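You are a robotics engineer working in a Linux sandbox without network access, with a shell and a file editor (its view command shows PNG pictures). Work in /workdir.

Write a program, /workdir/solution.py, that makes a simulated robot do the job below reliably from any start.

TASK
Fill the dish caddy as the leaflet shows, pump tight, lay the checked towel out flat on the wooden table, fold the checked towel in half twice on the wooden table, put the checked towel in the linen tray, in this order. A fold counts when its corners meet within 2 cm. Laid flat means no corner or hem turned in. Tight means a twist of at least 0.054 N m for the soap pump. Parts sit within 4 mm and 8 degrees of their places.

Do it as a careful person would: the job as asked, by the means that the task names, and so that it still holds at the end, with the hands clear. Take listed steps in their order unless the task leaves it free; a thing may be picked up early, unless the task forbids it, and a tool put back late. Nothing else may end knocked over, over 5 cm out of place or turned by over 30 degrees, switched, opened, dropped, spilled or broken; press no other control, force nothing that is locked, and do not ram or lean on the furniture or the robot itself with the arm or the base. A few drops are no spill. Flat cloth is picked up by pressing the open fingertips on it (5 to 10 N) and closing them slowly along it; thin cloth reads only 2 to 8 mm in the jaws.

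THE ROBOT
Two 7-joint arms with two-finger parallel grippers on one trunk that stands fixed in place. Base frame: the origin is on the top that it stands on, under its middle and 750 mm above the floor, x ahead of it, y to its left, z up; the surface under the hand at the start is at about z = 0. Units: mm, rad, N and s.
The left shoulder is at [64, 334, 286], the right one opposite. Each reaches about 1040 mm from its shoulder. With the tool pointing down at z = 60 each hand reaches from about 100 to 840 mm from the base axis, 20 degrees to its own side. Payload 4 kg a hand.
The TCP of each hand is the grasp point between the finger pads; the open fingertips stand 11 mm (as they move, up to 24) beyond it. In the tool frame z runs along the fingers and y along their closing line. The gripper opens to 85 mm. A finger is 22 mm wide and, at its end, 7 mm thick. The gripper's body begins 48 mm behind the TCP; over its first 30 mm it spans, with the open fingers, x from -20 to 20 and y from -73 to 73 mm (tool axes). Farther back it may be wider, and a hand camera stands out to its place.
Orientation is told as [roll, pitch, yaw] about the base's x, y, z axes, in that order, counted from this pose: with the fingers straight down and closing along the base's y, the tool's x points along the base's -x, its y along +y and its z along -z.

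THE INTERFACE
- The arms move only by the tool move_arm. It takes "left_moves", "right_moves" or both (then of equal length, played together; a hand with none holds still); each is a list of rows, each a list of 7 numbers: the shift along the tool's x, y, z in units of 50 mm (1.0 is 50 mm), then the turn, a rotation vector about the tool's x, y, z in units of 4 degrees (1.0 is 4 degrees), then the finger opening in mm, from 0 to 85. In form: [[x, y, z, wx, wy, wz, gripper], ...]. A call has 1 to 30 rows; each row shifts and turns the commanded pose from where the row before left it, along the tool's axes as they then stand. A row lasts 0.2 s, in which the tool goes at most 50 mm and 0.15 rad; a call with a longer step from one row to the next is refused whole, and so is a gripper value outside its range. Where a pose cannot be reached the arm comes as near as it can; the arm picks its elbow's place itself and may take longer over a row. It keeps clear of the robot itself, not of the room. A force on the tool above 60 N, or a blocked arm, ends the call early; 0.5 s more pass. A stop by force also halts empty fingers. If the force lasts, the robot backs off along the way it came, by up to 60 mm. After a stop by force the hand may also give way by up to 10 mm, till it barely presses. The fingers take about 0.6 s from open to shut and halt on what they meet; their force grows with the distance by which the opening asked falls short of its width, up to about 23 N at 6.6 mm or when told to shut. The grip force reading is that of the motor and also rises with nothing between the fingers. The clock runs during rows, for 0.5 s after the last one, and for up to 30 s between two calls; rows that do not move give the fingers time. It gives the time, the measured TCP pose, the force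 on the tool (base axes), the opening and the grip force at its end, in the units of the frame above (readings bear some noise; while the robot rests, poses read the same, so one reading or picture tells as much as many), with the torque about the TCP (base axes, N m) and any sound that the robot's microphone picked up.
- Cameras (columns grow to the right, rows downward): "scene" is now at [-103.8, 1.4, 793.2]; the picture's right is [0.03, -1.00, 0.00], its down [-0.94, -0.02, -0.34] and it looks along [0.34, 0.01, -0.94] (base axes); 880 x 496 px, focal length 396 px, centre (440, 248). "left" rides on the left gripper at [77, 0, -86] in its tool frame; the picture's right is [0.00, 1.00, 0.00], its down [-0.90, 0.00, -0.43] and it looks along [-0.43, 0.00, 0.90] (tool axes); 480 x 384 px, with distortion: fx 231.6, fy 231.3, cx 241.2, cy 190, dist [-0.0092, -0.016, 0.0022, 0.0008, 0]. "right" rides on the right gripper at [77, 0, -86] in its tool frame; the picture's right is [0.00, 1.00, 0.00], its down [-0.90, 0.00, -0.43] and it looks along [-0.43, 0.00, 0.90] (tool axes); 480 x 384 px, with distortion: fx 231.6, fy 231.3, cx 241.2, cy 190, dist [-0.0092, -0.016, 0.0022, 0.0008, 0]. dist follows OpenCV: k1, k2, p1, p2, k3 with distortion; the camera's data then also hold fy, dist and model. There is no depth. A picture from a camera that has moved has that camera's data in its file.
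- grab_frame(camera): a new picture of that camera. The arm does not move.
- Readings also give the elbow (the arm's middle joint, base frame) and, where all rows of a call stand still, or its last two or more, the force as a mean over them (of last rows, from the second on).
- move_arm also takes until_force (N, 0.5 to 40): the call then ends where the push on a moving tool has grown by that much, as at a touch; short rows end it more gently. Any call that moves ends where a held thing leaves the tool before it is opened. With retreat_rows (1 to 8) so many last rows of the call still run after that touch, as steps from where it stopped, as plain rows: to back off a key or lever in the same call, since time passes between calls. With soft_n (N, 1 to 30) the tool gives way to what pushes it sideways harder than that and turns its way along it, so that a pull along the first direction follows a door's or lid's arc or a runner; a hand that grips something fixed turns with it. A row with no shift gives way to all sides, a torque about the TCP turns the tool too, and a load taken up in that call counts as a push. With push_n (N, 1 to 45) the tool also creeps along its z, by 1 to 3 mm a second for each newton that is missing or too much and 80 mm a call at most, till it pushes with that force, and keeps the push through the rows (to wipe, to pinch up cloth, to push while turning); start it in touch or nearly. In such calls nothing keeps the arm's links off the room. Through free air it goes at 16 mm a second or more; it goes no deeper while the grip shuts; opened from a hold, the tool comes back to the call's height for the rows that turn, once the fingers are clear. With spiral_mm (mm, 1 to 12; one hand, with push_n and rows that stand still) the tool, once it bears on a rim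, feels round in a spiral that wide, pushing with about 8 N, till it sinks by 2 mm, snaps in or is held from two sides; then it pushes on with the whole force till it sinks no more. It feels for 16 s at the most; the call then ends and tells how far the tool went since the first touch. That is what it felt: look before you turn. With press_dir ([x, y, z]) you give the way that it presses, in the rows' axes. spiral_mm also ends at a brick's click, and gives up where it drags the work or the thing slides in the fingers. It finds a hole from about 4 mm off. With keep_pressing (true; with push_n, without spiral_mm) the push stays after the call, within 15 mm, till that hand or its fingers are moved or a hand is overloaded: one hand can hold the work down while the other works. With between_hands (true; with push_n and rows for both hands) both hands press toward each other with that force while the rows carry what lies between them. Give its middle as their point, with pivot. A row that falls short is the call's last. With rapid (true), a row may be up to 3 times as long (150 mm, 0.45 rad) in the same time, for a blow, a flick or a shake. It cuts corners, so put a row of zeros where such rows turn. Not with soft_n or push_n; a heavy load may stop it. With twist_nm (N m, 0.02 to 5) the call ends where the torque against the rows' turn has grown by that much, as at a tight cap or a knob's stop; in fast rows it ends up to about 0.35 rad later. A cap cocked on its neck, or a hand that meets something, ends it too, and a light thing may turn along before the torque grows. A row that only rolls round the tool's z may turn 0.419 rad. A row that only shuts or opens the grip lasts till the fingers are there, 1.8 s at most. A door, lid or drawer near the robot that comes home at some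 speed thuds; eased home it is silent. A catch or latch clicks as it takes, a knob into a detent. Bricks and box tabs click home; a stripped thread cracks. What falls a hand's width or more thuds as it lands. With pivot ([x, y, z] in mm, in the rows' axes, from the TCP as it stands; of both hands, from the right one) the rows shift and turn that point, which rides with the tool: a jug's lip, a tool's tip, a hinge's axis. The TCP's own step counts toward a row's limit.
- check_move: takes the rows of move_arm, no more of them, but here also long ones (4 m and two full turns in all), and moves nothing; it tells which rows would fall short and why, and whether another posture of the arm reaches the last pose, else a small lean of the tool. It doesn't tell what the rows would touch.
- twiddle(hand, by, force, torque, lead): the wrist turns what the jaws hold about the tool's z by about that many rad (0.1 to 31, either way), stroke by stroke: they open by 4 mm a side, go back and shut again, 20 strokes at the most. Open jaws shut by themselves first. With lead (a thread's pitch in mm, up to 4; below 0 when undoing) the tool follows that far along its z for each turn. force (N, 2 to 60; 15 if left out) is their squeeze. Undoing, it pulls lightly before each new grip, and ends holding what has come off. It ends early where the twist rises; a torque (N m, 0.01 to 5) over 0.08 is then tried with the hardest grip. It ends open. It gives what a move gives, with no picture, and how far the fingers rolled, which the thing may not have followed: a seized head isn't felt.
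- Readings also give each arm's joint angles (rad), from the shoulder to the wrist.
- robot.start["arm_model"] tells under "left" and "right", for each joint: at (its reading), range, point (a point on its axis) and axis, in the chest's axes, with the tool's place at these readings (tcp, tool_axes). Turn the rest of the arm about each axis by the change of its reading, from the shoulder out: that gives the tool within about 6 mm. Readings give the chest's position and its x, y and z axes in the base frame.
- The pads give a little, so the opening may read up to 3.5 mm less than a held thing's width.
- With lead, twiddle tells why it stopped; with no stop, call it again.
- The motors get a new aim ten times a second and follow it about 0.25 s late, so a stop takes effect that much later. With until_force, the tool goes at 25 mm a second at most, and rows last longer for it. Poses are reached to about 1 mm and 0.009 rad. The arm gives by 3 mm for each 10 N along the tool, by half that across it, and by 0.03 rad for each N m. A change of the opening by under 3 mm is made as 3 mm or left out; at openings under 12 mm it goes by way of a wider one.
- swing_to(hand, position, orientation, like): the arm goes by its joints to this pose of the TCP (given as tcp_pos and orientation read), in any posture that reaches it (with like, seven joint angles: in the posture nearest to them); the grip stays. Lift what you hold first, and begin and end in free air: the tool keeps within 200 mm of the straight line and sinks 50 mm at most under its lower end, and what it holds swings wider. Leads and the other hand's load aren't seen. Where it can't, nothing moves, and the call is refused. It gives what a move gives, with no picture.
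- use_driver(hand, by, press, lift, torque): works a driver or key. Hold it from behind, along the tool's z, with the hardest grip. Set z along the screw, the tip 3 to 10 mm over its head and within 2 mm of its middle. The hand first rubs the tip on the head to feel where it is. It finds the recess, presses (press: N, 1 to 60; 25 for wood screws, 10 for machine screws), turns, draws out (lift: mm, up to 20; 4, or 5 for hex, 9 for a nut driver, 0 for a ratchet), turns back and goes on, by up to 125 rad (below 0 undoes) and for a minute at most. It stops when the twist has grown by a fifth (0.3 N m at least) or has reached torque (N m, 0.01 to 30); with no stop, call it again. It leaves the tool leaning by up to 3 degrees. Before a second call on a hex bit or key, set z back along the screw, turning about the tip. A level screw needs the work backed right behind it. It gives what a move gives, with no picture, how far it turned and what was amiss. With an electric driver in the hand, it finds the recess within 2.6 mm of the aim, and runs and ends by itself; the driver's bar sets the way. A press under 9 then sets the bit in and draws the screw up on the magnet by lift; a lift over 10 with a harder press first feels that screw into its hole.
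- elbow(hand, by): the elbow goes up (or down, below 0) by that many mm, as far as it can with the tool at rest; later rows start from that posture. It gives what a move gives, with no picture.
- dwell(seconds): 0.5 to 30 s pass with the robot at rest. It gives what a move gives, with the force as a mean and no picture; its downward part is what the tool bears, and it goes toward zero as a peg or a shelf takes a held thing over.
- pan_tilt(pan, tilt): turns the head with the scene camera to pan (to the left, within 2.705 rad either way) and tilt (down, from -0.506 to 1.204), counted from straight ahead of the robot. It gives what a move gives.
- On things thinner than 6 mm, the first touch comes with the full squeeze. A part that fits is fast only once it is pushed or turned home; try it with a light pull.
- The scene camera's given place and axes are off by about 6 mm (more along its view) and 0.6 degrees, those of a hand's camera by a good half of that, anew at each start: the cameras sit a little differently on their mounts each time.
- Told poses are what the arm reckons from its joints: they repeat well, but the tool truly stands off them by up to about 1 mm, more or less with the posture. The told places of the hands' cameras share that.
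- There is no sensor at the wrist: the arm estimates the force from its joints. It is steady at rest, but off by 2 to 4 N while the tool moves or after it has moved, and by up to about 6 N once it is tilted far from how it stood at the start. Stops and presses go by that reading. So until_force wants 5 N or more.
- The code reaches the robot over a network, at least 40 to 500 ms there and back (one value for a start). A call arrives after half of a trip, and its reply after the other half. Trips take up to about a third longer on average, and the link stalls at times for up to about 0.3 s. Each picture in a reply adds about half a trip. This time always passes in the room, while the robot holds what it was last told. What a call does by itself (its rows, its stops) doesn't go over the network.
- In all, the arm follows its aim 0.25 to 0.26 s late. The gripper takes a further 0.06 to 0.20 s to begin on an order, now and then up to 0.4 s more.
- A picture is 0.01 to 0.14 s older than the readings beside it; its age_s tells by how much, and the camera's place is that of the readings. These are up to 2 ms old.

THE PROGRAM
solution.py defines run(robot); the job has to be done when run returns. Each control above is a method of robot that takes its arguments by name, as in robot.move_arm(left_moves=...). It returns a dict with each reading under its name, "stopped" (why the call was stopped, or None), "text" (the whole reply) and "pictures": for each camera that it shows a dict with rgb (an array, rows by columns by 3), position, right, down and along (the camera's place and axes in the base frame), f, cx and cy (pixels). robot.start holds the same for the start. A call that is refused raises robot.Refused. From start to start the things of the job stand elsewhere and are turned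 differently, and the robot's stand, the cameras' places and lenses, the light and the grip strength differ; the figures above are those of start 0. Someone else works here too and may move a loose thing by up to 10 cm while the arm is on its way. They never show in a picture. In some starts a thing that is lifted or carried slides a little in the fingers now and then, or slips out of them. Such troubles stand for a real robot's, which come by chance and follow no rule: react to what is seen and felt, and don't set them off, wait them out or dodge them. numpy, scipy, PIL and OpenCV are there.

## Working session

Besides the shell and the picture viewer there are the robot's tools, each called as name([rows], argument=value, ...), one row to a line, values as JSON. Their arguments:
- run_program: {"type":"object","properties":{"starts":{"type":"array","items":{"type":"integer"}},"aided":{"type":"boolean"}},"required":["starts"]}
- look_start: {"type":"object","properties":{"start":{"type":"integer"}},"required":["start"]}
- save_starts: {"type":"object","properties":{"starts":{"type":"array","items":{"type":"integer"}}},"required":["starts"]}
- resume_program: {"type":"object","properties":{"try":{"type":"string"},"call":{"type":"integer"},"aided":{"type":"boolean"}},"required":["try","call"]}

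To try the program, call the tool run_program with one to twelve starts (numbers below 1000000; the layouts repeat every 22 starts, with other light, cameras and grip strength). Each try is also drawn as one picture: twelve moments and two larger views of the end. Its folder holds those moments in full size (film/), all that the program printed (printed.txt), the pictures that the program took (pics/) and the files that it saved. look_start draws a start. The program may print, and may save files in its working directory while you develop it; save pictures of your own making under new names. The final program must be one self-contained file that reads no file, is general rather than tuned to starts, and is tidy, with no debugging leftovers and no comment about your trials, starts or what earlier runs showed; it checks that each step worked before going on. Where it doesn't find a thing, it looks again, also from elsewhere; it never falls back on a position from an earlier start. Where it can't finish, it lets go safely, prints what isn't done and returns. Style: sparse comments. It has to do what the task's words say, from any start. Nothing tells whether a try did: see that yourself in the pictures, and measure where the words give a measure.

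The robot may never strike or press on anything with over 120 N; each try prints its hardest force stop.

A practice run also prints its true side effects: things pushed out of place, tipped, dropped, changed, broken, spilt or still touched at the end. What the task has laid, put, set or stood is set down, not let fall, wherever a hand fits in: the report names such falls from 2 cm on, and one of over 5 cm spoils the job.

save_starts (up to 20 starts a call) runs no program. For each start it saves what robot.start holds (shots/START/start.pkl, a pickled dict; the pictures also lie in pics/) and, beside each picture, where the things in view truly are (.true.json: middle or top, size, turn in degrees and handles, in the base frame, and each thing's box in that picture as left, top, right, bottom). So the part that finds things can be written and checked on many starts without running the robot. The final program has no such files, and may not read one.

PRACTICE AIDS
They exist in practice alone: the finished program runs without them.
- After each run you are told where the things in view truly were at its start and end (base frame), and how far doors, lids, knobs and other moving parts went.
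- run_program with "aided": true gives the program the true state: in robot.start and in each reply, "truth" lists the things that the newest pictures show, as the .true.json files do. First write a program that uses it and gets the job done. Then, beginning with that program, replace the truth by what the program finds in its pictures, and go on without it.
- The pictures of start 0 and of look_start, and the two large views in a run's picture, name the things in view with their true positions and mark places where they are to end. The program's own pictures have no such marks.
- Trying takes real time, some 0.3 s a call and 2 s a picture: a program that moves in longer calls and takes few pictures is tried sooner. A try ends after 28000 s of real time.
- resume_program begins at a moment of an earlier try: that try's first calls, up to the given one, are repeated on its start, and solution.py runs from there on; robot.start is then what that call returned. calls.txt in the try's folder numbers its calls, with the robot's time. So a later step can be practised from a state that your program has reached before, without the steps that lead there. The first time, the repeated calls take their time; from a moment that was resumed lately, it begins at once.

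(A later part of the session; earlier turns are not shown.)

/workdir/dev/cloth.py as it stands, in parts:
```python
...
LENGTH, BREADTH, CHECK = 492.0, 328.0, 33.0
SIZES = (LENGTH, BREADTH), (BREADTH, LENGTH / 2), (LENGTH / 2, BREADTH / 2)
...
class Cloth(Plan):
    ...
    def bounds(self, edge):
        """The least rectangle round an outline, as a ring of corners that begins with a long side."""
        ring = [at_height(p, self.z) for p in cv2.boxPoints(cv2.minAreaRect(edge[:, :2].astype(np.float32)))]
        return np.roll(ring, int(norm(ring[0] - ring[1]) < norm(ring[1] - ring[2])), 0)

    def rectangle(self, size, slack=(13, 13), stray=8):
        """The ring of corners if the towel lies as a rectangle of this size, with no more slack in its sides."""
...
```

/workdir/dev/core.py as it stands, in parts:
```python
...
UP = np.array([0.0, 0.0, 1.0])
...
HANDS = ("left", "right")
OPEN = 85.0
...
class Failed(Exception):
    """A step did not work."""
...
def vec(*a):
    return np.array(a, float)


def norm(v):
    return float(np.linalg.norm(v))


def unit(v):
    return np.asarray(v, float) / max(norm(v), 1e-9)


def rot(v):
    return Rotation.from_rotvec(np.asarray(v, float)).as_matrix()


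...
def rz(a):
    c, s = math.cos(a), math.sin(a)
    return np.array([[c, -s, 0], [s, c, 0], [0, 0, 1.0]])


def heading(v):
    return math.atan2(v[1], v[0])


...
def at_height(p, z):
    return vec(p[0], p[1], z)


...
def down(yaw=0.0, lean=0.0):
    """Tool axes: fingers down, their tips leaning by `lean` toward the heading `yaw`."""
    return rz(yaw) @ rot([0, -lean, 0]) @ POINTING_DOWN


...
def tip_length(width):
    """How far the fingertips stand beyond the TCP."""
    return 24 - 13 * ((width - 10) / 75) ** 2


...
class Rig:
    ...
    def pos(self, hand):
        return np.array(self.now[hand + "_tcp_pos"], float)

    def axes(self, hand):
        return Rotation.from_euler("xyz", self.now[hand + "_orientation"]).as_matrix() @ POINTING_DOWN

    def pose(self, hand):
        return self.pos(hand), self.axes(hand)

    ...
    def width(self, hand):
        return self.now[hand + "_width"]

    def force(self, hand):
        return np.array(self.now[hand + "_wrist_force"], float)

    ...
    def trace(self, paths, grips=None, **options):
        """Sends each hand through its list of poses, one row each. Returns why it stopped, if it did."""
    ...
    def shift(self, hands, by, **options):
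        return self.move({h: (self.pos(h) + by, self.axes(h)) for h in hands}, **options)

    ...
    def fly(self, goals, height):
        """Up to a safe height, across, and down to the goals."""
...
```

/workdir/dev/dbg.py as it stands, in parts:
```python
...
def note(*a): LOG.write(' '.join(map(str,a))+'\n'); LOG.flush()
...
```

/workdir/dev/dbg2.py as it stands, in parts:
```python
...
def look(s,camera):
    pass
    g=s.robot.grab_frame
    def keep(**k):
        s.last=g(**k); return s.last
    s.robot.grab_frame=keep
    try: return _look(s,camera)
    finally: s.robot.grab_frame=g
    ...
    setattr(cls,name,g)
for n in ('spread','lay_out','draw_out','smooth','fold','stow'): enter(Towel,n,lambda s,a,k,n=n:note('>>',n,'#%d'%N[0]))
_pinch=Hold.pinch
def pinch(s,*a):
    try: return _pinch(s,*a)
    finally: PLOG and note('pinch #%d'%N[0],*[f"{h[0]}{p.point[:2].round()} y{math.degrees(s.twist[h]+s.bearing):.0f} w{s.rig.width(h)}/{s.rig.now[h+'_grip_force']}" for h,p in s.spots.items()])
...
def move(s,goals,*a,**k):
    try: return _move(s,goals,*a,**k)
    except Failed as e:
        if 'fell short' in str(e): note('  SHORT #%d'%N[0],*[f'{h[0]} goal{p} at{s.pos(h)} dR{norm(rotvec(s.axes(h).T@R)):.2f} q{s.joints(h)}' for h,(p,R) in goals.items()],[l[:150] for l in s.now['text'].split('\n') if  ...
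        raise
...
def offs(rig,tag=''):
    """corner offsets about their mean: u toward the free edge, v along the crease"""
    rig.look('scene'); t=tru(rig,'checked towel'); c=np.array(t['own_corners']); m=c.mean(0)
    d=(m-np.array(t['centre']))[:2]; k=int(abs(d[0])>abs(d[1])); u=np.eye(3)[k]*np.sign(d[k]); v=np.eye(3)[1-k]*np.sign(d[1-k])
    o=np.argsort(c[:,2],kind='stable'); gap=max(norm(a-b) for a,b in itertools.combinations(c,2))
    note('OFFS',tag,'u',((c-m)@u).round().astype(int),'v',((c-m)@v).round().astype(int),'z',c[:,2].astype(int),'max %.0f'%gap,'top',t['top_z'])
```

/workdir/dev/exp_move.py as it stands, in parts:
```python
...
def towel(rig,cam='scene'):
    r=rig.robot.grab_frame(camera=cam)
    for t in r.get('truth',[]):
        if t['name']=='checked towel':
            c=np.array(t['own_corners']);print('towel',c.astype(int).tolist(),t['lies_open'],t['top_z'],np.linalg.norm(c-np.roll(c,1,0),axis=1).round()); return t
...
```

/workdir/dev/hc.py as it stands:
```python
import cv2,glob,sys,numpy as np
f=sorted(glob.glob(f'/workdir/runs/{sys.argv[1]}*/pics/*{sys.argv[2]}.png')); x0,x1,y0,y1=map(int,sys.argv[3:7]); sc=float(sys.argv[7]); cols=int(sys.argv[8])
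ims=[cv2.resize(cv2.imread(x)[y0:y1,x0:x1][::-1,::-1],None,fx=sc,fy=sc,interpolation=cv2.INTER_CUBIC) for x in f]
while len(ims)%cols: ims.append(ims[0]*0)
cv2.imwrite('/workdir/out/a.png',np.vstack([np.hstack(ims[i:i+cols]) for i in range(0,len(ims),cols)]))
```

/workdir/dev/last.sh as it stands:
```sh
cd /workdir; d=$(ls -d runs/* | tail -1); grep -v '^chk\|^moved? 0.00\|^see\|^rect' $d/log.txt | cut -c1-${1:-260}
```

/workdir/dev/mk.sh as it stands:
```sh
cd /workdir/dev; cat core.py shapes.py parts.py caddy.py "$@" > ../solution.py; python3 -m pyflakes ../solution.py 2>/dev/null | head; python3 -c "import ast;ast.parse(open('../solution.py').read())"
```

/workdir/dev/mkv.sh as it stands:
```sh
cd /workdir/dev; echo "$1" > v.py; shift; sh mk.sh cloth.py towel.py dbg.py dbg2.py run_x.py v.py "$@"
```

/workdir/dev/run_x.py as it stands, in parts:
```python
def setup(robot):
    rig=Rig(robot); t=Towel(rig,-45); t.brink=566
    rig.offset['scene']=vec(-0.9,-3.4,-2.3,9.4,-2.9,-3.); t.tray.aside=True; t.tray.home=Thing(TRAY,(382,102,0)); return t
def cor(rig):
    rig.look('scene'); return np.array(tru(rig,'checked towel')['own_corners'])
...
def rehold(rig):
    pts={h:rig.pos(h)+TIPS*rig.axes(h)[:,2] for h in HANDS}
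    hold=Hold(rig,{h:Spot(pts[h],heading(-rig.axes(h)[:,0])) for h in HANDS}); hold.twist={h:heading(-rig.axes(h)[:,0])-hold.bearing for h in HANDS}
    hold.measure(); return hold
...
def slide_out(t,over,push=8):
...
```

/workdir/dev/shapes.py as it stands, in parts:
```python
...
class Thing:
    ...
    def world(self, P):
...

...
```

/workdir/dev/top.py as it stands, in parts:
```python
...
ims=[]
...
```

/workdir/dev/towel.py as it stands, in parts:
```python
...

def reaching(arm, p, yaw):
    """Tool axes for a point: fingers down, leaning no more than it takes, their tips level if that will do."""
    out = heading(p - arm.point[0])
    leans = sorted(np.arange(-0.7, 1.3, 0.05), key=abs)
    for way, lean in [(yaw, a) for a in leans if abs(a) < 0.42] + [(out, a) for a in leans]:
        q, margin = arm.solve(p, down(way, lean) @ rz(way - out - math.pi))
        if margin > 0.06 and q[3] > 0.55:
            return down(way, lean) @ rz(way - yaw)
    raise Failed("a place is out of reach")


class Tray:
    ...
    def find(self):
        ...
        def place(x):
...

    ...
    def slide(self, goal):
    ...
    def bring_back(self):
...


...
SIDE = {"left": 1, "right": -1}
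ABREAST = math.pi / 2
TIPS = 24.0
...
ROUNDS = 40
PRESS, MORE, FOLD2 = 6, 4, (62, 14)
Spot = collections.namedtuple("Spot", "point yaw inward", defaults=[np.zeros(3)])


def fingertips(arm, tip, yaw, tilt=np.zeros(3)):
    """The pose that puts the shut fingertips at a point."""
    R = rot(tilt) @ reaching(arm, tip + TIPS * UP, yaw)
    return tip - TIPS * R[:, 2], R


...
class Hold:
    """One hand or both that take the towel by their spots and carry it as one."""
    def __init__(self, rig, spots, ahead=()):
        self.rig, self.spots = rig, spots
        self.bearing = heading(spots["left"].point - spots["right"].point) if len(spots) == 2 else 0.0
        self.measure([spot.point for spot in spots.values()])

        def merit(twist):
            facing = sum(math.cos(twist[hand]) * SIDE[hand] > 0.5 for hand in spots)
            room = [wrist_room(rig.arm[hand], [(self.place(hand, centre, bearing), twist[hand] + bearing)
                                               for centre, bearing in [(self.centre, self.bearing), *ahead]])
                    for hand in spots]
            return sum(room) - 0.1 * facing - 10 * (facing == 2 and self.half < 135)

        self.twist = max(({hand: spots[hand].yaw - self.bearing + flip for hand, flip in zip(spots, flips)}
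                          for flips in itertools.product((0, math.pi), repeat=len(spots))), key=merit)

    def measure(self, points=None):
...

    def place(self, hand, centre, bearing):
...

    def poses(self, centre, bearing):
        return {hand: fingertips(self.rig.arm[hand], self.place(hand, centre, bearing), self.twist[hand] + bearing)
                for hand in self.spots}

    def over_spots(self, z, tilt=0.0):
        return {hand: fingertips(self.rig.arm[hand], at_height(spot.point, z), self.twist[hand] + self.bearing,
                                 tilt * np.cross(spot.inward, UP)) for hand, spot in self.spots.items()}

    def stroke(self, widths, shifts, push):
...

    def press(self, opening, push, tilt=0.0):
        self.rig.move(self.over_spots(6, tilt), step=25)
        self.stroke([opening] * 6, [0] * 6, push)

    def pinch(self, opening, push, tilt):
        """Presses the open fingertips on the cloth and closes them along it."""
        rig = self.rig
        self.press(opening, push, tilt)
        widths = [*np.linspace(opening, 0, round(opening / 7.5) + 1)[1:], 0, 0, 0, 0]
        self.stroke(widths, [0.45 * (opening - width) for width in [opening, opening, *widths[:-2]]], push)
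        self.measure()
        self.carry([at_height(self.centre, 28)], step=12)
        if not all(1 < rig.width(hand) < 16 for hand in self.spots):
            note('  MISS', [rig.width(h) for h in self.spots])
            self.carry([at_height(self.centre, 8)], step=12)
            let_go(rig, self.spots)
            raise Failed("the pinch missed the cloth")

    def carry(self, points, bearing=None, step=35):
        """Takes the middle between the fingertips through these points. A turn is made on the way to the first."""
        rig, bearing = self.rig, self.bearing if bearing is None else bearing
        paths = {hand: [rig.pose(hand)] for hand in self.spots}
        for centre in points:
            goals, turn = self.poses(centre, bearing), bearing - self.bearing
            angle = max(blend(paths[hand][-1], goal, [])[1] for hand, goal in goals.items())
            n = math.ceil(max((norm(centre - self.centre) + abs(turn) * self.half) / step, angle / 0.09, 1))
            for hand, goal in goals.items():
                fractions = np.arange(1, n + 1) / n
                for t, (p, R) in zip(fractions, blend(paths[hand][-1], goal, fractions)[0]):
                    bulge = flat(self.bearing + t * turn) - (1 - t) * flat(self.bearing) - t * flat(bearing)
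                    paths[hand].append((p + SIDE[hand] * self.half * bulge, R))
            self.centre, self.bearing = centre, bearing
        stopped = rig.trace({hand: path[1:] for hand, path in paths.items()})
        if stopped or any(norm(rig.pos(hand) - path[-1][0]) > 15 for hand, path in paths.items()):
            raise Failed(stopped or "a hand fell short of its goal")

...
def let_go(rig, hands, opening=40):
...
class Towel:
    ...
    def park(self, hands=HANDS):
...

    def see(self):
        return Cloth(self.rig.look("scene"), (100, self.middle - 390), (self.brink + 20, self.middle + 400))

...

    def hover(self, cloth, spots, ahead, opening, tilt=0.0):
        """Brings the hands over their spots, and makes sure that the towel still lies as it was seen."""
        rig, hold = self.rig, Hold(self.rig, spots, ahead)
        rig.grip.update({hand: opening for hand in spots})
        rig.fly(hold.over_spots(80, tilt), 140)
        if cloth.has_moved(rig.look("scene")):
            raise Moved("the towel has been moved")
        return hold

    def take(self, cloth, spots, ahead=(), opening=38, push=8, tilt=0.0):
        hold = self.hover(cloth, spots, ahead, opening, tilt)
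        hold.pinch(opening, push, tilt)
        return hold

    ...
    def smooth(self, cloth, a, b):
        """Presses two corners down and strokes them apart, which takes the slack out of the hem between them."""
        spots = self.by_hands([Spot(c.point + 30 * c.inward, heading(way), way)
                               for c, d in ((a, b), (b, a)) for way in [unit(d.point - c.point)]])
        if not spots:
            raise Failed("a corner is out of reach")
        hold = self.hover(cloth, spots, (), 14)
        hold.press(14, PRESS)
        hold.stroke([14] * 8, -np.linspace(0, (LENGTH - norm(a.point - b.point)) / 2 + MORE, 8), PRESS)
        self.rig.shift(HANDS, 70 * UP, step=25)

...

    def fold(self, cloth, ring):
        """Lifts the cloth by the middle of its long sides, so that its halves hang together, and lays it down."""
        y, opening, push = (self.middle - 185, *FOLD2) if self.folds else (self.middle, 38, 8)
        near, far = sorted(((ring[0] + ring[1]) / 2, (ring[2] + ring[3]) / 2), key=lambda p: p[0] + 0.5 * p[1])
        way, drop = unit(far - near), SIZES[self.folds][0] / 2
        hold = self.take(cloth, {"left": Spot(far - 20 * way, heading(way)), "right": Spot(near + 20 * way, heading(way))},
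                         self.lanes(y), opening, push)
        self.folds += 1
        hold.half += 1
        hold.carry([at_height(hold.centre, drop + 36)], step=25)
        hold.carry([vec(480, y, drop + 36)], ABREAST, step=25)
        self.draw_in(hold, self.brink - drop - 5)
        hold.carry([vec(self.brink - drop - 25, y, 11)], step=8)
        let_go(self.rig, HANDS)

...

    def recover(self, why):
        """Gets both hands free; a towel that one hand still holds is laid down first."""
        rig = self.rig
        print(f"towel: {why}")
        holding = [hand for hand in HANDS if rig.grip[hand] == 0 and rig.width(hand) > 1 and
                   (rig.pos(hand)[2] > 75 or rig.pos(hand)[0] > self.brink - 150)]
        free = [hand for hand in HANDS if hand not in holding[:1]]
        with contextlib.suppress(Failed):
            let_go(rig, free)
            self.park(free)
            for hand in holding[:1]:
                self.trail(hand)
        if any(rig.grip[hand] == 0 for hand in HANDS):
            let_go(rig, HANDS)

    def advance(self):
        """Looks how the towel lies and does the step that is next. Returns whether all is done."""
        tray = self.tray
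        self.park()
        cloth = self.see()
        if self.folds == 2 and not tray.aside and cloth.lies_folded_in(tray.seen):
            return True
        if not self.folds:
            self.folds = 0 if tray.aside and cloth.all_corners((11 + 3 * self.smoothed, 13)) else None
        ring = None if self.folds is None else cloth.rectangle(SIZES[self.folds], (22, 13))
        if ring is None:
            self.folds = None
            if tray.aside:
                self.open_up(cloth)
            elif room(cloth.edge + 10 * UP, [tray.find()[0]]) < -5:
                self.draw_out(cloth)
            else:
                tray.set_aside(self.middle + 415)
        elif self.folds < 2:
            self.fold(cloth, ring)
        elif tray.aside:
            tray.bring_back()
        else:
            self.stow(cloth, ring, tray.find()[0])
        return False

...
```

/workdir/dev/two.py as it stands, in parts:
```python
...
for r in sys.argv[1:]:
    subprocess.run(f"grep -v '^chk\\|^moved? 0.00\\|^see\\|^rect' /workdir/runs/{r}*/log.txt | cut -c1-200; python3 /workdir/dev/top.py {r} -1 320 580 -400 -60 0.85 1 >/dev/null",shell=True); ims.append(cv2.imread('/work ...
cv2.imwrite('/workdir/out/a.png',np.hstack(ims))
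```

resume_program(try="048_start0", call=307, aided=true)

```text
start 0: the program ran to its end; ended at 623 s after 16 calls; force stops 0; side effects: towel tray was pushed out of place; picture: runs/077_start0/film.png
truly, at the start (base frame, mm): drip cup middle [484.0, -642.0, 23.0], turned -109.0 degrees; palm brush middle [516.0, -540.0, 41.0], turned -167.0 degrees; dish sponge middle [353.0, -680.0, 32.0], turned -57.0 degrees; soap flask middle [346.0, -587.0, 57.0], turned 87.0 degrees; soap pump middle [433.0, -488.0, 20.0], turned -148.0 degrees; checked towel middle [363.0, -236.0, 21.0], its own corners [[432.0, -297.0, 1.0], [440.0, -201.0, 21.0], [220.0, -204.0, 1.0], [291.0, -288.0, 1.0]], 20% lying open; wooden table top [165.0, -230.0, 0.0], turned -90.0 degrees; towel tray top [382.0, 102.0, 4.0], turned 89.0 degrees; linen tray middle [382.0, 102.0, 14.0], turned 89.0 degrees; caddy board middle [365.0, -560.0, 35.0], turned 90.0 degrees; dish caddy middle [260.0, -560.0, 22.0], turned 90.0 degrees
truly, at the end (base frame, mm): drip cup middle [484.0, -642.0, 23.0], turned -109.0 degrees; palm brush middle [516.0, -540.0, 41.0], turned -167.0 degrees; dish sponge middle [353.0, -680.0, 32.0], turned -57.0 degrees; soap flask middle [346.0, -587.0, 57.0], turned 87.0 degrees; soap pump middle [433.0, -488.0, 20.0], turned -148.0 degrees; checked towel middle [465.0, -46.0, 2.0], its own corners [[580.0, -214.0, 1.0], [580.0, 121.0, 0.0], [582.0, 125.0, 4.0], [585.0, -208.0, 8.0]], 51% lying open; wooden table top [165.0, -230.0, 0.0], turned -90.0 degrees; towel tray top [386.0, 370.0, 4.0], turned 90.0 degrees; linen tray middle [386.0, 370.0, 14.0], turned 90.0 degrees; caddy board middle [365.0, -560.0, 35.0], turned 90.0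 degrees; dish caddy middle [260.0, -560.0, 22.0], turned 90.0 degrees; caddy leaflet middle [35.0, -664.0, 133.0], turned 89.0 degrees
```

```bash
cd /workdir; sh dev/last.sh; tail -2 runs/077*/calls.txt | cut -c1-100; python3 dev/top.py 077 -1 280 680 -260 180 0.8 1
```

```text
[[520.0, -214.0, 1.0], [523.0, 120.0, 1.0], [526.0, 124.0, 4.0], [524.0, -208.0, 8.0]]
  #5 t607 elbow {'hand': 'left', 'by': 91.41} l[468.7  83.2 139.2] F[ 0.4 -0.4  0.8] w14.1/0.0  left hand out of reach, approached as far as the arm can: row 1
slid {'left': np.float64(57.11873985584623), 'right': np.float64(60.56954892901467)} [[580.0, -214.0, 1.0], [580.0, 121.0, 0.0], [582.0, 125.0, 4.0], [585.0, -208.0, 8.0]]
322 622.5 s move_arm
323 622.8 s grab_frame
```

View /workdir/out/a.png

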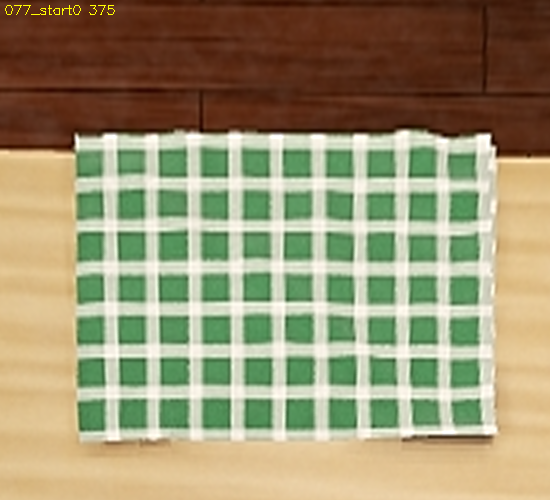

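```bash
cd /workdir; cat >> dev/run_x.py <<'EOF'
def under(x,y,z,tilt,width,yaw=math.pi/2):
    R=rot([0,tilt,0])@down(yaw); n=vec(math.cos(tilt),0,-math.sin(tilt))
    return vec(x,y,z)-n*width/2-tip_length(width)*R[:,2],R
def scoop(t,hand,y,deep=26,T=0.7,b=565,pics=False):
    rig=t.rig; W=70; rig.grip[hand]=W
    rig.fly({hand:under(b+34,y,40,0.3,W)},140)
    rig.move({hand:under(b+22,y,-deep,0.4,W)},step=20,until_force=12)
    rig.move({hand:under(b+4,y,-deep,T,W)},step=8); note('under',cor(rig).tolist(),rig.force(hand)); pics and rig.look(hand)
    rig.move({hand:under(b+3,y,4,T-0.15,W)},step=5); note('risen',cor(rig).tolist(),rig.force(hand)); pics and rig.look(hand)
    ws=[*np.linspace(W,0,11)[1:],0,0,0]
    rig.trace({hand:[under(b+3,y,4,T-0.15,w) for w in [W,*ws[:-1]]]},ws); note('shut',cor(rig).tolist(),rig.force(hand),rig.width(hand),rig.now[hand+'_grip_force']); pics and rig.look(hand)
EOF
cat > dev/e8.py <<'EOF'
def run(robot):
    t=setup(robot); rig=t.rig
    scoop(t,'right',-196,pics=True)
    rig.move({'right':under(555,-196,50,0.1,0)},step=10); note('up',cor(rig).tolist(),rig.width('right')); rig.look('right')
EOF
sh dev/mkv.sh "" e8.py
```

```text
(no output)
```

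resume_program(try="077_start0", call=323, aided=true)

```text
start 0: the program ran to its end; ended at 642 s after 15 calls; force stops 0; side effects: towel tray was pushed out of place; green towel is still touched; picture: runs/078_start0/film.png
truly, at the start (base frame, mm): drip cup middle [484.0, -642.0, 23.0], turned -109.0 degrees; palm brush middle [516.0, -540.0, 41.0], turned -167.0 degrees; dish sponge middle [353.0, -680.0, 32.0], turned -57.0 degrees; soap flask middle [346.0, -587.0, 57.0], turned 87.0 degrees; soap pump middle [433.0, -488.0, 20.0], turned -148.0 degrees; checked towel middle [363.0, -236.0, 21.0], its own corners [[432.0, -297.0, 1.0], [440.0, -201.0, 21.0], [220.0, -204.0, 1.0], [291.0, -288.0, 1.0]], 20% lying open; wooden table top [165.0, -230.0, 0.0], turned -90.0 degrees; towel tray top [382.0, 102.0, 4.0], turned 89.0 degrees; linen tray middle [382.0, 102.0, 14.0], turned 89.0 degrees; caddy board middle [365.0, -560.0, 35.0], turned 90.0 degrees; dish caddy middle [260.0, -560.0, 22.0], turned 90.0 degrees
truly, at the end (base frame, mm): dish sponge middle [353.0, -680.0, 32.0], turned -57.0 degrees; soap pump middle [433.0, -488.0, 20.0], turned -148.0 degrees; checked towel middle [467.0, -50.0, 6.0], its own corners [[556.0, -211.0, 59.0], [582.0, 117.0, 0.0], [585.0, 121.0, 4.0], [557.0, -201.0, 71.0]], 48% lying open; wooden table top [165.0, -230.0, 0.0], turned -90.0 degrees; towel tray top [386.0, 370.0, 4.0], turned 90.0 degrees; linen tray middle [386.0, 370.0, 14.0], turned 90.0 degrees; caddy board middle [365.0, -560.0, 35.0], turned 90.0 degrees
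```

```bash
cd /workdir; sh dev/last.sh; python3 dev/hc.py 078 right 90 390 130 384 1.2 4
```

```text
under [[579.0, -214.0, 1.0], [580.0, 121.0, 0.0], [582.0, 125.0, 4.0], [583.0, -209.0, 8.0]] [10.2  0.9  1.7]
risen [[579.0, -214.0, 6.0], [580.0, 121.0, 0.0], [582.0, 125.0, 4.0], [579.0, -209.0, 15.0]] [ 15.8  -0.1 -18.5]
shut [[567.0, -212.0, 22.0], [580.0, 120.0, 0.0], [583.0, 124.0, 4.0], [573.0, -202.0, 33.0]] [ 0.6 -0.5  5.9] 2.7 22.3
up [[556.0, -211.0, 59.0], [582.0, 117.0, 0.0], [585.0, 121.0, 4.0], [557.0, -201.0, 71.0]] 2.7
```

View /workdir/out/a.png

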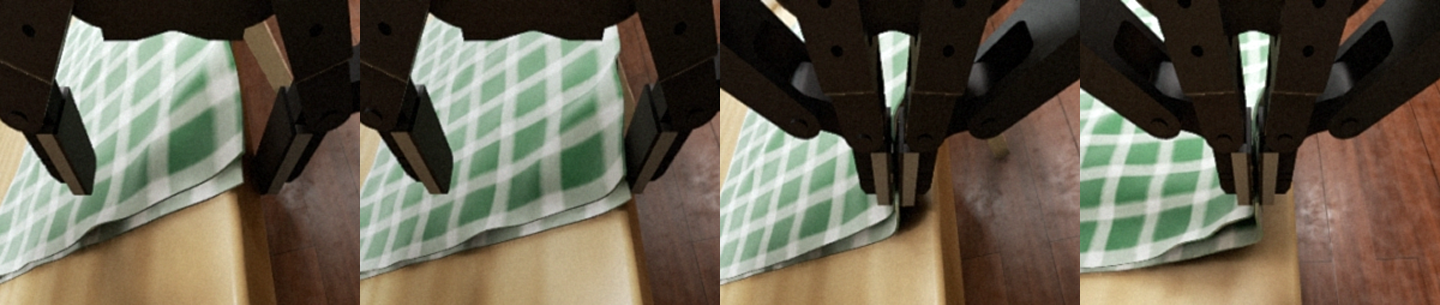

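```bash
cd /workdir; cat >> dev/run_x.py <<'EOF'
def scoop(t,hand,y,deep=28,T=0.7,b=565,pics=False):
    rig=t.rig; W=72; rig.grip[hand]=W
    rig.fly({hand:under(b+46,y,40,0.3,W)},140)
    rig.move({hand:under(b+30,y,-deep,0.4,W)},step=20)
    rig.move({hand:under(b+16,y,-deep,T,W)},step=8)
    rig.move({hand:under(b-4,y,-deep,T,W)},step=2,until_force=5)
    p,R=rig.pose(hand); x=b+(p-under(b,y,-deep,T,W)[0])[0]; note('side',x,cor(rig).tolist(),rig.force(hand)); pics and rig.look(hand); x+=3
    rig.move({hand:under(x,y,-deep,T,W)},step=5)
    rig.move({hand:under(x,y,4,T-0.15,W)},step=5); note('risen',cor(rig).tolist(),rig.force(hand)); pics and rig.look(hand)
    ws=[*np.linspace(W,0,11)[1:],0,0,0]
    rig.trace({hand:[under(x,y,4,T-0.15,w) for w in [W,*ws[:-1]]]},ws); note('shut',cor(rig).tolist(),rig.force(hand),rig.width(hand),rig.now[hand+'_grip_force']); pics and rig.look(hand)
    rig.move({hand:under(x-8,y,20,0,0)},step=10)
EOF
cat > dev/e8.py <<'EOF'
def run(robot):
    t=setup(robot); rig=t.rig
    slide_out(t,OVER); t.park(); cloth=t.see(); ring=cloth.bounds(cloth.edge)
    right=sorted(sorted(ring,key=lambda p:p[1])[:2],key=lambda p:p[0]); note(right)
    v=unit(right[1]-right[0]); u=np.cross(UP,v)
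    one=Hold(rig,{'left':Spot(right[0]+9*v+16*u,heading(u),v)}); one.twist={'left':heading(u)}
    scoop(t,'right',right[1][1]+15,pics=True)
    rig.grip['left']=36; rig.fly(one.over_spots(80),140); one.pinch(36,8,0)
    pts=[rig.pos(h)+TIPS*rig.axes(h)[:,2] for h in HANDS]; note('pinched',cor(rig).tolist(),pts)
    hold=rehold(rig); note(hold.bearing,hold.twist)
    x=hold.centre[0]-50; y0=-190; L=BREADTH-15; B=math.copysign(math.pi,hold.bearing)
    hold.carry([vec(x+30,y0+60,150)],B,step=25); hold.carry([vec(x,y0+40,L+35)],step=25); note('hang',cor(rig).tolist()); rig.look('right')
    hold.carry([vec(x,y0-20,L+35)],step=15)
    hold.carry([vec(x,y0+s,z) for s,z in ((-20,L+5),(15,L-7),(60,L-40),(175,L-150))],step=20); note('half',cor(rig).tolist()); rig.look('right')
    hold.carry([vec(x,y0+150,L-175),vec(x,y0+80,75)],step=20); note('3/4',cor(rig).tolist()); rig.look('right')
    hold.carry([vec(x,y0+30+END,32),vec(x,y0+15+END,14)],step=15); note('over',cor(rig).tolist()); rig.look('right')
    let_go(rig,HANDS,50); rig.look('right'); t.park(); note(cor(rig).tolist()); offs(rig,'end')
EOF
sh dev/mkv.sh "OVER,END=31,10" e8.py
```

```text
(no output)
```

resume_program(try="048_start0", call=307, aided=true)

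```text
start 0: the program crashed; ended at 648 s after 31 calls; force stops 0; side effects: towel tray was pushed out of place; green towel is still touched; picture: runs/079_start0/film.png
truly, at the start (base frame, mm): drip cup middle [484.0, -642.0, 23.0], turned -109.0 degrees; palm brush middle [516.0, -540.0, 41.0], turned -167.0 degrees; dish sponge middle [353.0, -680.0, 32.0], turned -57.0 degrees; soap flask middle [346.0, -587.0, 57.0], turned 87.0 degrees; soap pump middle [433.0, -488.0, 20.0], turned -148.0 degrees; checked towel middle [363.0, -236.0, 21.0], its own corners [[432.0, -297.0, 1.0], [440.0, -201.0, 21.0], [220.0, -204.0, 1.0], [291.0, -288.0, 1.0]], 20% lying open; wooden table top [165.0, -230.0, 0.0], turned -90.0 degrees; towel tray top [382.0, 102.0, 4.0], turned 89.0 degrees; linen tray middle [382.0, 102.0, 14.0], turned 89.0 degrees; caddy board middle [365.0, -560.0, 35.0], turned 90.0 degrees; dish caddy middle [260.0, -560.0, 22.0], turned 90.0 degrees
truly, at the end (base frame, mm): drip cup middle [484.0, -642.0, 23.0], turned -109.0 degrees; dish sponge middle [353.0, -680.0, 32.0], turned -57.0 degrees; soap flask middle [346.0, -587.0, 57.0], turned 87.0 degrees; checked towel middle [475.0, -48.0, 3.0], its own corners [[569.0, -210.0, 33.0], [586.0, 121.0, -6.0], [591.0, 124.0, 1.0], [568.0, -203.0, 38.0]], 50% lying open; wooden table top [165.0, -230.0, 0.0], turned -90.0 degrees; towel tray top [386.0, 370.0, 4.0], turned 90.0 degrees; caddy board middle [365.0, -560.0, 35.0], turned 90.0 degrees
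Traceback (most recent call last):
  File "solution.py", line 2007, in run
    rig.grip['left']=36; rig.fly(one.over_spots(80),140); one.pinch(36,8,0)
                         ~~~~~~~^^^^^^^^^^^^^^^^^^^^^^^^
  File "solution.py", line 354, in fly
    self.move(across)
    ~~~~~~~~~^^^^^^^^
  File "solution.py", line 1896, in move
    try: return _move(s,goals,*a,**k)
                ~~~~~^^^^^^^^^^^^^^^^
  File "solution.py", line 329, in move
    raise Failed(f"the {hand} hand fell short of its goal")
<run_path>.Failed: the left hand fell short of its goal
```

```bash
cd /workdir; sh dev/last.sh; python3 dev/hc.py 079 right 0 480 0 384 0.75 4; cp out/a.png out/b.png;  python3 dev/top.py 079 -1 220 600 -260 80 0.8 1; python3 -c "
import cv2,numpy as np
a=cv2.imread('out/b.png');b=cv2.imread('out/a.png');b=cv2.resize(b,None,fx=a.shape[0]/b.shape[0],fy=a.shape[0]/b.shape[0]);cv2.imwrite('out/a.png',np.hstack([a,b]))"
```

```text
  #4 t606 elbow {'hand': 'left', 'by': 90.36} l[468.8  82.6 139.4] F[2.  0.  0.5] w14.1/0.0  left hand out of reach, approached as far as the arm can: row 1
slid {'left': np.float64(66.21023340739771), 'right': np.float64(69.57927447297061)} [[588.0, -214.0, -3.0], [586.0, 120.0, -6.0], [591.0, 124.0, 1.0], [594.0, -208.0, 5.0]]
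[array([ 347.5, -214.5,    2. ]), array([ 584.5, -214.5,    2. ])]
side 573.2962669181622 [[587.0, -214.0, -1.0], [586.0, 120.0, -6.0], [591.0, 124.0, 1.0], [592.0, -209.0, 6.0]] [ 2.8 -1.8 -0.4]
risen [[583.0, -212.0, 17.0], [586.0, 120.0, -6.0], [591.0, 124.0, 1.0], [579.0, -206.0, 26.0]] [ 2.6 -0.1  0.4]
shut [[585.0, -209.0, 21.0], [586.0, 120.0, -6.0], [591.0, 124.0, 0.0], [588.0, -202.0, 28.0]] [-1.2 -0.4  7.4] 3.6 22.9
  SHORT #31 l goal[ 356.5 -198.5  140. ] at[359.5 -65.5 172.5] dR0.68 q[ 1.   0.6  0.2  1.5 -0.1  1.   0.1] ['left hand out of reach, approached as far as the arm can: row 19 (row 19: the arm would meet the other arm; short by 27.0 mm and 0.14 rad)', "left joi
```

View /workdir/out/a.png

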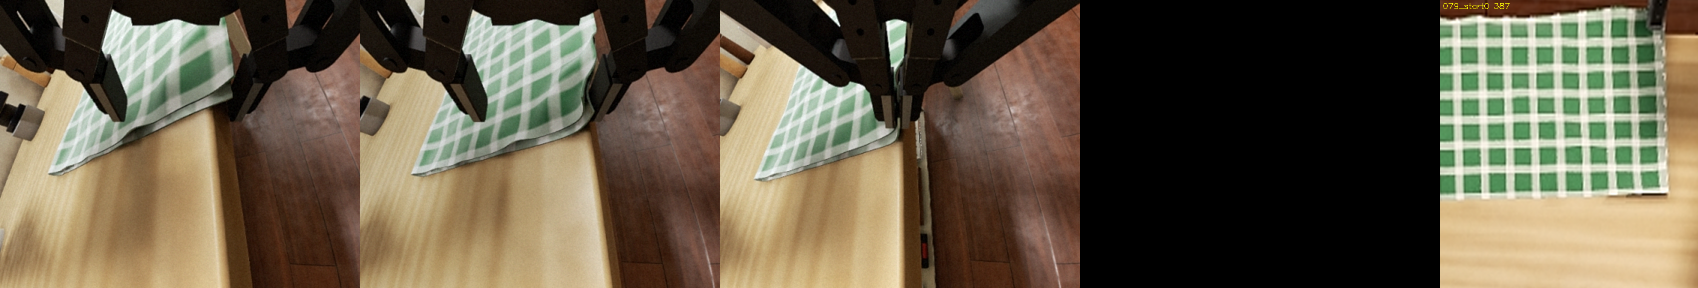

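```bash
cd /workdir; cat > dev/e9.py <<'EOF'
def run(robot):
    t=setup(robot); rig=t.rig; t.park(); cloth=t.see(); ring=cloth.rectangle(SIZES[0],(25,25),14)
    near, far = sorted(((ring[0] + ring[1]) / 2, (ring[2] + ring[3]) / 2), key=lambda p: p[0])
    way, drop = unit(far - near), LENGTH/2-16
    hold = t.take(cloth, {"left": Spot(far - 20 * way, heading(way)), "right": Spot(near + 20 * way, heading(way))},[(vec(380,y,0),0.0) for y in (180,-130)])
    hold.half+=1; x=380
    hold.carry([at_height(hold.centre, drop + 40)], step=25)
    hold.carry([vec(x,175,drop+40)],0.0,step=20); note('hang',cor(rig).tolist())
    hold.carry([vec(x,175,drop+8),vec(x,125,drop-14),vec(x,-85,32),vec(x,-115,11)],step=15); note('laid',cor(rig).tolist())
    let_go(rig,HANDS); t.park(); note(cor(rig).tolist()); t.see().rectangle(SIZES[1])
EOF
sh dev/mkv.sh "" e9.py
```

```text
(no output)
```

resume_program(try="048_start0", call=291, aided=true)

```text
start 0: the program ran to its end; ended at 607 s after 22 calls; force stops 0; side effects: towel tray was pushed out of place; picture: runs/080_start0/film.png
truly, at the start (base frame, mm): drip cup middle [484.0, -642.0, 23.0], turned -109.0 degrees; palm brush middle [516.0, -540.0, 41.0], turned -167.0 degrees; dish sponge middle [353.0, -680.0, 32.0], turned -57.0 degrees; soap flask middle [346.0, -587.0, 57.0], turned 87.0 degrees; soap pump middle [433.0, -488.0, 20.0], turned -148.0 degrees; checked towel middle [363.0, -236.0, 21.0], its own corners [[432.0, -297.0, 1.0], [440.0, -201.0, 21.0], [220.0, -204.0, 1.0], [291.0, -288.0, 1.0]], 20% lying open; wooden table top [165.0, -230.0, 0.0], turned -90.0 degrees; towel tray top [382.0, 102.0, 4.0], turned 89.0 degrees; linen tray middle [382.0, 102.0, 14.0], turned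 89.0 degrees; caddy board middle [365.0, -560.0, 35.0], turned 90.0 degrees; dish caddy middle [260.0, -560.0, 22.0], turned 90.0 degrees
truly, at the end (base frame, mm): drip cup middle [484.0, -642.0, 23.0], turned -109.0 degrees; palm brush middle [516.0, -540.0, 41.0], turned -167.0 degrees; dish sponge middle [353.0, -680.0, 32.0], turned -57.0 degrees; soap flask middle [346.0, -587.0, 57.0], turned 87.0 degrees; soap pump middle [433.0, -488.0, 20.0], turned -148.0 degrees; checked towel middle [381.0, -5.0, 2.0], its own corners [[218.0, 116.0, 5.0], [549.0, 115.0, 7.0], [552.0, 109.0, 1.0], [214.0, 111.0, 1.0]], 50% lying open; wooden table top [165.0, -230.0, 0.0], turned -90.0 degrees; towel tray top [386.0, 370.0, 4.0], turned 90.0 degrees; linen tray middle [386.0, 370.0, 14.0], turned 90.0 degrees; caddy board middle [365.0, -560.0, 35.0], turned 90.0 degrees; dish caddy middle [260.0, -560.0, 22.0], turned 90.0 degrees; caddy leaflet middle [35.0, -664.0, 133.0], turned 89.0 degrees
```

```bash
cd /workdir; sh dev/last.sh; tail -1 runs/080*/log.txt; tail -1 runs/080*/calls.txt;  python3 dev/top.py 080 -1 180 600 -200 200 1 1
```

```text
pinch #10 l[523. -40.] y182 w2.4/22.8 r[233. -48.] y2 w2.4/22.9
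hang [[224.0, 212.0, 42.0], [546.0, 187.0, 40.0], [547.0, 181.0, 37.0], [216.0, 177.0, 39.0]]
laid [[218.0, 116.0, 5.0], [549.0, 115.0, 7.0], [552.0, 109.0, 1.0], [214.0, 111.0, 1.0]]
[[218.0, 116.0, 5.0], [549.0, 115.0, 7.0], [552.0, 109.0, 1.0], [214.0, 111.0, 1.0]]
rect (328.0, 246.0) [ 5.6 -4.2  5.7 -1.7] stray 3.0
313 606.4 s grab_frame
```

View /workdir/out/a.png

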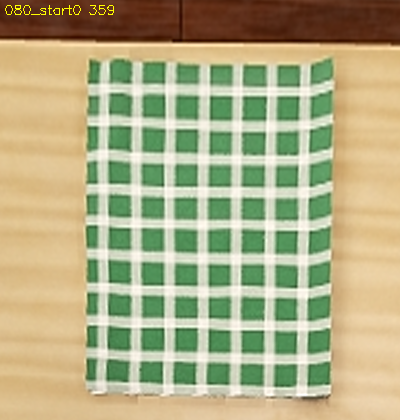

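```bash
cd /workdir; cp dev/towel.py dev/towel_v3.py; python3 - <<'EOF'
import re
s=open('dev/towel.py').read()
s=s.replace('''def reaching(arm, p, yaw):
    """Tool axes for a point: fingers down, leaning no more than it takes, their tips level if that will do."""
    out = heading(p - arm.point[0])
    leans = sorted(np.arange(-0.7, 1.3, 0.05), key=abs)
    for way, lean in [(yaw, a) for a in leans if abs(a) < 0.42] + [(out, a) for a in leans]:
''','''def reaching(arm, p, yaw, free=0.0):
    """Tool axes for a point: fingers down, leaning no more than it takes, toward yaw + free if that will do."""
    out = heading(p - arm.point[0])
    leans = sorted(np.arange(-0.7, 1.3, 0.05), key=abs)
    for way, lean in [(yaw + free, a) for a in leans if abs(a) < 0.42] + [(out, a) for a in leans]:
''')
s=s.replace('''def fingertips(arm, tip, yaw, tilt=np.zeros(3)):
    """The pose that puts the shut fingertips at a point."""
    R = rot(tilt) @ reaching(arm, tip + TIPS * UP, yaw)
''','''def fingertips(arm, tip, yaw, free=0.0):
    """The pose that puts the shut fingertips at a point."""
    R = reaching(arm, tip + TIPS * UP, yaw, free)
''')
s=s.replace("PRESS, MORE, FOLD2 = 6, 4, (62, 14)\n","FLANK, OVERHANG = 7.0, 18.0\n")
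s=s.replace("hold.press(14, PRESS)","hold.press(14, 6)").replace("/ 2 + MORE, 8), PRESS)","/ 2 + 4, 8), 6)")
s=s.replace("self.rig, self.spots = rig, spots\n","self.rig, self.spots, self.free = rig, spots, 0.0\n")
s=s.replace('''self.place(hand, centre, bearing), self.twist[hand] + bearing)
                for hand in self.spots}

    def over_spots(self, z, tilt=0.0):
        return {hand: fingertips(self.rig.arm[hand], at_height(spot.point, z), self.twist[hand] + self.bearing,
                                 tilt * np.cross(spot.inward, UP)) for hand, spot in self.spots.items()}
''','''self.place(hand, centre, bearing), self.twist[hand] + bearing,
                                 self.free) for hand in self.spots}

    def over_spots(self, z):
        return {hand: fingertips(self.rig.arm[hand], at_height(spot.point, z), self.twist[hand] + self.bearing)
                for hand, spot in self.spots.items()}
''')
s=s.replace('''    def press(self, opening, push, tilt=0.0):
        self.rig.move(self.over_spots(6, tilt), step=25)
''','''    def press(self, opening, push, z=6):
        self.rig.move(self.over_spots(z), step=25)
''')
s=s.replace("def pinch(self, opening, push, tilt):","def pinch(self, opening, push):").replace("self.press(opening, push, tilt)","self.press(opening, push)")
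s=s.replace('''    def carry(self, points, bearing=None, step=35):''','''    def slide(self, centre, bearing, push):
        """Presses on the cloth and takes it along over the table."""
        rig, turn = self.rig, bearing - self.bearing
        n = math.ceil((norm((centre - self.centre)[:2]) + abs(turn) * self.half) / 5)
        rig.trace({hand: [(rig.pos(hand) + at_height(self.place(hand, self.centre + t * (centre - self.centre),
                                                                self.bearing + t * turn) - spot.point, 0),
                           rz(t * turn) @ rig.axes(hand)) for t in np.arange(1, n + 1) / n]
                   for hand, spot in self.spots.items()}, push_n=push)

    def scoop(self, flank):
        """Takes all layers of an edge that stands out over the table: the outer fingers lift it from below."""
        rig, flanks = self.rig, dict.fromkeys(self.spots, flank)

        def pose(hand, out, z, tilt, width=OPEN):
            R = rot([0, tilt, 0]) @ down(self.twist[hand] + self.bearing)
            pad = vec(flanks[hand] + out, self.spots[hand].point[1], z)
            return pad - width / 2 * vec(math.cos(tilt), 0, -math.sin(tilt)) - tip_length(width) * R[:, 2], R

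        def go(*place, step):
            rig.move({hand: pose(hand, *place) for hand in self.spots}, step=step)

        go(40, 45, 0.3, step=30)
        go(28, -28, 0.4, step=20)
        go(10, -30, 0.6, step=8)
        for hand in self.spots:
            if not rig.move({hand: pose(hand, -12, -30, 0.6)}, step=2, until_force=5):
                raise Failed("the table's edge was not felt")
            flanks[hand] += (rig.pos(hand) - pose(hand, 0, -30, 0.6)[0])[0]
        note('flanks', flanks)
        go(3, -30, 0.6, step=5)
        go(3, 4, 0.45, step=5)
        widths = [*np.linspace(OPEN, 0, 12)[1:], 0, 0, 0]
        rig.trace({hand: [pose(hand, 3, 4, 0.45, w) for w in [OPEN, *widths[:-1]]] for hand in self.spots}, widths)
        self.measure()
        self.free = math.pi / 2
        self.carry([self.centre + (-20, 0, 40)], step=10)
        if not all(1 < rig.width(hand) < 20 for hand in self.spots):
            self.carry([at_height(self.centre, 14)], step=12)
            let_go(rig, self.spots)
            raise Failed("the fingers missed the cloth")

    def carry(self, points, bearing=None, step=35):''')
s=s.replace("(self.brink + 20, self.middle + 400)","(self.brink + 60, self.middle + 400)")
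s=s.replace("def hover(self, cloth, spots, ahead, opening, tilt=0.0):","def hover(self, cloth, spots, ahead, opening):").replace("hold.over_spots(80, tilt)","hold.over_spots(80)")
s=s.replace('''    def take(self, cloth, spots, ahead=(), opening=38, push=8, tilt=0.0):
        hold = self.hover(cloth, spots, ahead, opening, tilt)
        hold.pinch(opening, push, tilt)
''','''    def take(self, cloth, spots, ahead=(), opening=38):
        hold = self.hover(cloth, spots, ahead, opening)
        hold.pinch(opening, 8)
''')
a=s.index("    def fold(self, cloth, ring):"); b=s.index("    def recover(self, why):")
s=s[:a]+'''    def fold_once(self, cloth, ring):
        """Lifts the cloth by the middle of its long hems, so that its halves hang together, and lays it down."""
        near, far = sorted(((ring[0] + ring[1]) / 2, (ring[2] + ring[3]) / 2), key=lambda p: p[0])
        way, drop, x = unit(far - near), LENGTH / 2 - 16, self.brink - 190
        spots = {"left": Spot(far - 20 * way, heading(way)), "right": Spot(near + 20 * way, heading(way))}
        hold = self.take(cloth, spots, [(vec(x, y, 0), 0.0) for y in (175, -115)])
        self.folds = 1
        hold.half += 1
        hold.carry([at_height(hold.centre, drop + 40)], step=25)
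        hold.carry([vec(x, 175, drop + 40)], 0.0, step=20)
        hold.carry([vec(x, y, z) for y, z in ((175, drop + 8), (125, drop - 14), (-85, 32), (-115, 11))], step=15)
        let_go(self.rig, HANDS)

    def far_side(self, ring):
        """The ends, left one first, of the side that is to be taken at the table's edge."""
        pairs = (ring[1:3], ring[[3, 0]]) if self.folds == 1 else (ring[:2], ring[2:])
        return sorted(max(pairs, key=lambda side: side[0][0] + side[1][0]), key=lambda p: -p[1])

    def overhangs(self, ends):
        return all(abs(p[0] - self.brink - FLANK - OVERHANG) < 5 for p in ends) and abs(ends[0][1] + ends[1][1]) < 30

    def push_out(self, cloth, ends):
        """Slides the folded cloth till one side stands out over the table's edge."""
        along = unit(ends[0] - ends[1])
        spots = {hand: Spot(p - 70 * np.cross(along, UP) - 38 * SIDE[hand] * along, heading(along) - ABREAST)
                 for hand, p in zip(HANDS, ends)}
        goal = vec(self.brink + FLANK + OVERHANG - 70, 0, 0)
        hold = self.hover(cloth, spots, [(goal, ABREAST)], 14)
        hold.press(14, 8, 4 + 5 * self.folds)
        hold.slide(goal, ABREAST, 8)
        self.rig.shift(HANDS, 70 * UP, step=25)

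    def take_side(self, cloth, ends, ahead=()):
        spots = {hand: Spot(vec(self.brink, p[1] - 16 * SIDE[hand], 0), ABREAST) for hand, p in zip(HANDS, ends)}
        hold = self.hover(cloth, spots, ahead, OPEN)
        hold.scoop(self.brink + FLANK)
        return hold

    def fold_again(self, cloth, ends):
        """Hangs the cloth from one side, lays its lower half down and brings that side back over it."""
        x, drop = self.brink - 25, BREADTH - 14
        hold = self.take_side(cloth, ends, [(vec(x - 180, 0, 0), ABREAST)])
        self.folds = 2
        note('taken', cor(self.rig).tolist(), [self.rig.width(h) for h in HANDS])
        hold.carry([vec(x - 40, 0, 180), vec(x - 40, 0, drop + 30)], ABREAST, step=25)
        hold.carry([vec(x + dx, 0, z) for dx, z in ((25, drop + 30), (25, drop + 8), (-25, drop - 14), (-171, drop - 160))], step=15)
        note('half', cor(self.rig).tolist())
        hold.carry([vec(x - 150, 0, drop - 180), vec(x - 80, 0, 72)], step=15)
        note('3/4', cor(self.rig).tolist()); self.rig.look('left')
        hold.carry([vec(x - 35, 0, 30), vec(x - 18, 0, 18)], step=10)
        note('over', cor(self.rig).tolist()); self.rig.look('left')
        let_go(self.rig, HANDS)

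    def stow(self, cloth, ends, tray):
        """Takes the folded towel by its open side and lays it in the tray."""
        bearing, drop = heading(-tray.R[:, 0]) % (2 * math.pi), BREADTH / 2 - 14
        hold = self.take_side(cloth, ends, [(tray.p, bearing)])
        offs(self.rig, 'taken')
        hold.carry([vec(self.brink - 80, 0, drop + 60)], step=20)
        hold.carry([tray.world(vec(0, -70, drop + 60))], bearing, step=20)
        offs(self.rig, 'hang')
        hold.carry([tray.world(vec(0, y, z)) for y, z in ((-70, drop + 10), (-30, drop - 14), (70, 32), (80, 22))], step=15)
        offs(self.rig, 'laid')
        let_go(self.rig, HANDS, 26)

'''+s[b:]
s=s.replace('''        elif self.folds < 2:
            self.fold(cloth, ring)
        elif tray.aside:
            tray.bring_back()
        else:
            self.stow(cloth, ring, tray.find()[0])
''','''        elif self.folds == 0:
            self.fold_once(cloth, ring)
        elif not self.overhangs(self.far_side(ring)):
            self.push_out(cloth, self.far_side(ring))
        elif self.folds == 1:
            self.fold_again(cloth, self.far_side(ring))
        else:
            self.stow(cloth, self.far_side(ring), tray.find()[0])
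''')
open('dev/towel.py','w').write(s)
s=open('dev/dbg2.py').read()
s=s.replace("'fold','stow')","'fold_once','push_out','fold_again','stow')")
open('dev/dbg2.py','w').write(s)
EOF
cat > dev/e10.py <<'EOF'
def run(robot):
    t=setup(robot); rig=t.rig; t.folds=1
    for _ in range(4):
        t.advance()
        if t.folds==2: break
    t.park(); offs(rig,'fold2'); note(cor(rig).tolist()); t.see().rectangle(SIZES[2])
EOF
sh dev/mkv.sh "" e10.py; sed -i 's/\\|^see\\|^rect//' dev/last.sh
```

```text
(no output)
```

resume_program(try="080_start0", call=313, aided=true)

```text
start 0: the program ran to its end; ended at 687 s after 44 calls; force stops 0; side effects: towel tray was pushed out of place; picture: runs/081_start0/film.png
truly, at the start (base frame, mm): drip cup middle [484.0, -642.0, 23.0], turned -109.0 degrees; palm brush middle [516.0, -540.0, 41.0], turned -167.0 degrees; dish sponge middle [353.0, -680.0, 32.0], turned -57.0 degrees; soap flask middle [346.0, -587.0, 57.0], turned 87.0 degrees; soap pump middle [433.0, -488.0, 20.0], turned -148.0 degrees; checked towel middle [363.0, -236.0, 21.0], its own corners [[432.0, -297.0, 1.0], [440.0, -201.0, 21.0], [220.0, -204.0, 1.0], [291.0, -288.0, 1.0]], 20% lying open; wooden table top [165.0, -230.0, 0.0], turned -90.0 degrees; towel tray top [382.0, 102.0, 4.0], turned 89.0 degrees; linen tray middle [382.0, 102.0, 14.0], turned 89.0 degrees; caddy board middle [365.0, -560.0, 35.0], turned 90.0 degrees; dish caddy middle [260.0, -560.0, 22.0], turned 90.0 degrees
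truly, at the end (base frame, mm): drip cup middle [484.0, -642.0, 23.0], turned -109.0 degrees; palm brush middle [516.0, -540.0, 41.0], turned -167.0 degrees; dish sponge middle [353.0, -680.0, 32.0], turned -57.0 degrees; soap flask middle [346.0, -587.0, 57.0], turned 87.0 degrees; soap pump middle [433.0, -488.0, 20.0], turned -148.0 degrees; checked towel middle [475.0, -4.0, 5.0], its own corners [[556.0, 110.0, 1.0], [546.0, 121.0, 11.0], [547.0, 115.0, 3.0], [576.0, 99.0, 6.0]], 28% lying open; wooden table top [165.0, -230.0, 0.0], turned -90.0 degrees; towel tray top [386.0, 370.0, 4.0], turned 90.0 degrees; caddy board middle [365.0, -560.0, 35.0], turned 90.0 degrees; linen tray middle [386.0, 370.0, 14.0], turned 90.0 degrees; dish caddy middle [260.0, -560.0, 22.0], turned 90.0 degrees; caddy leaflet middle [35.0, -664.0, 133.0], turned 89.0 degrees
```

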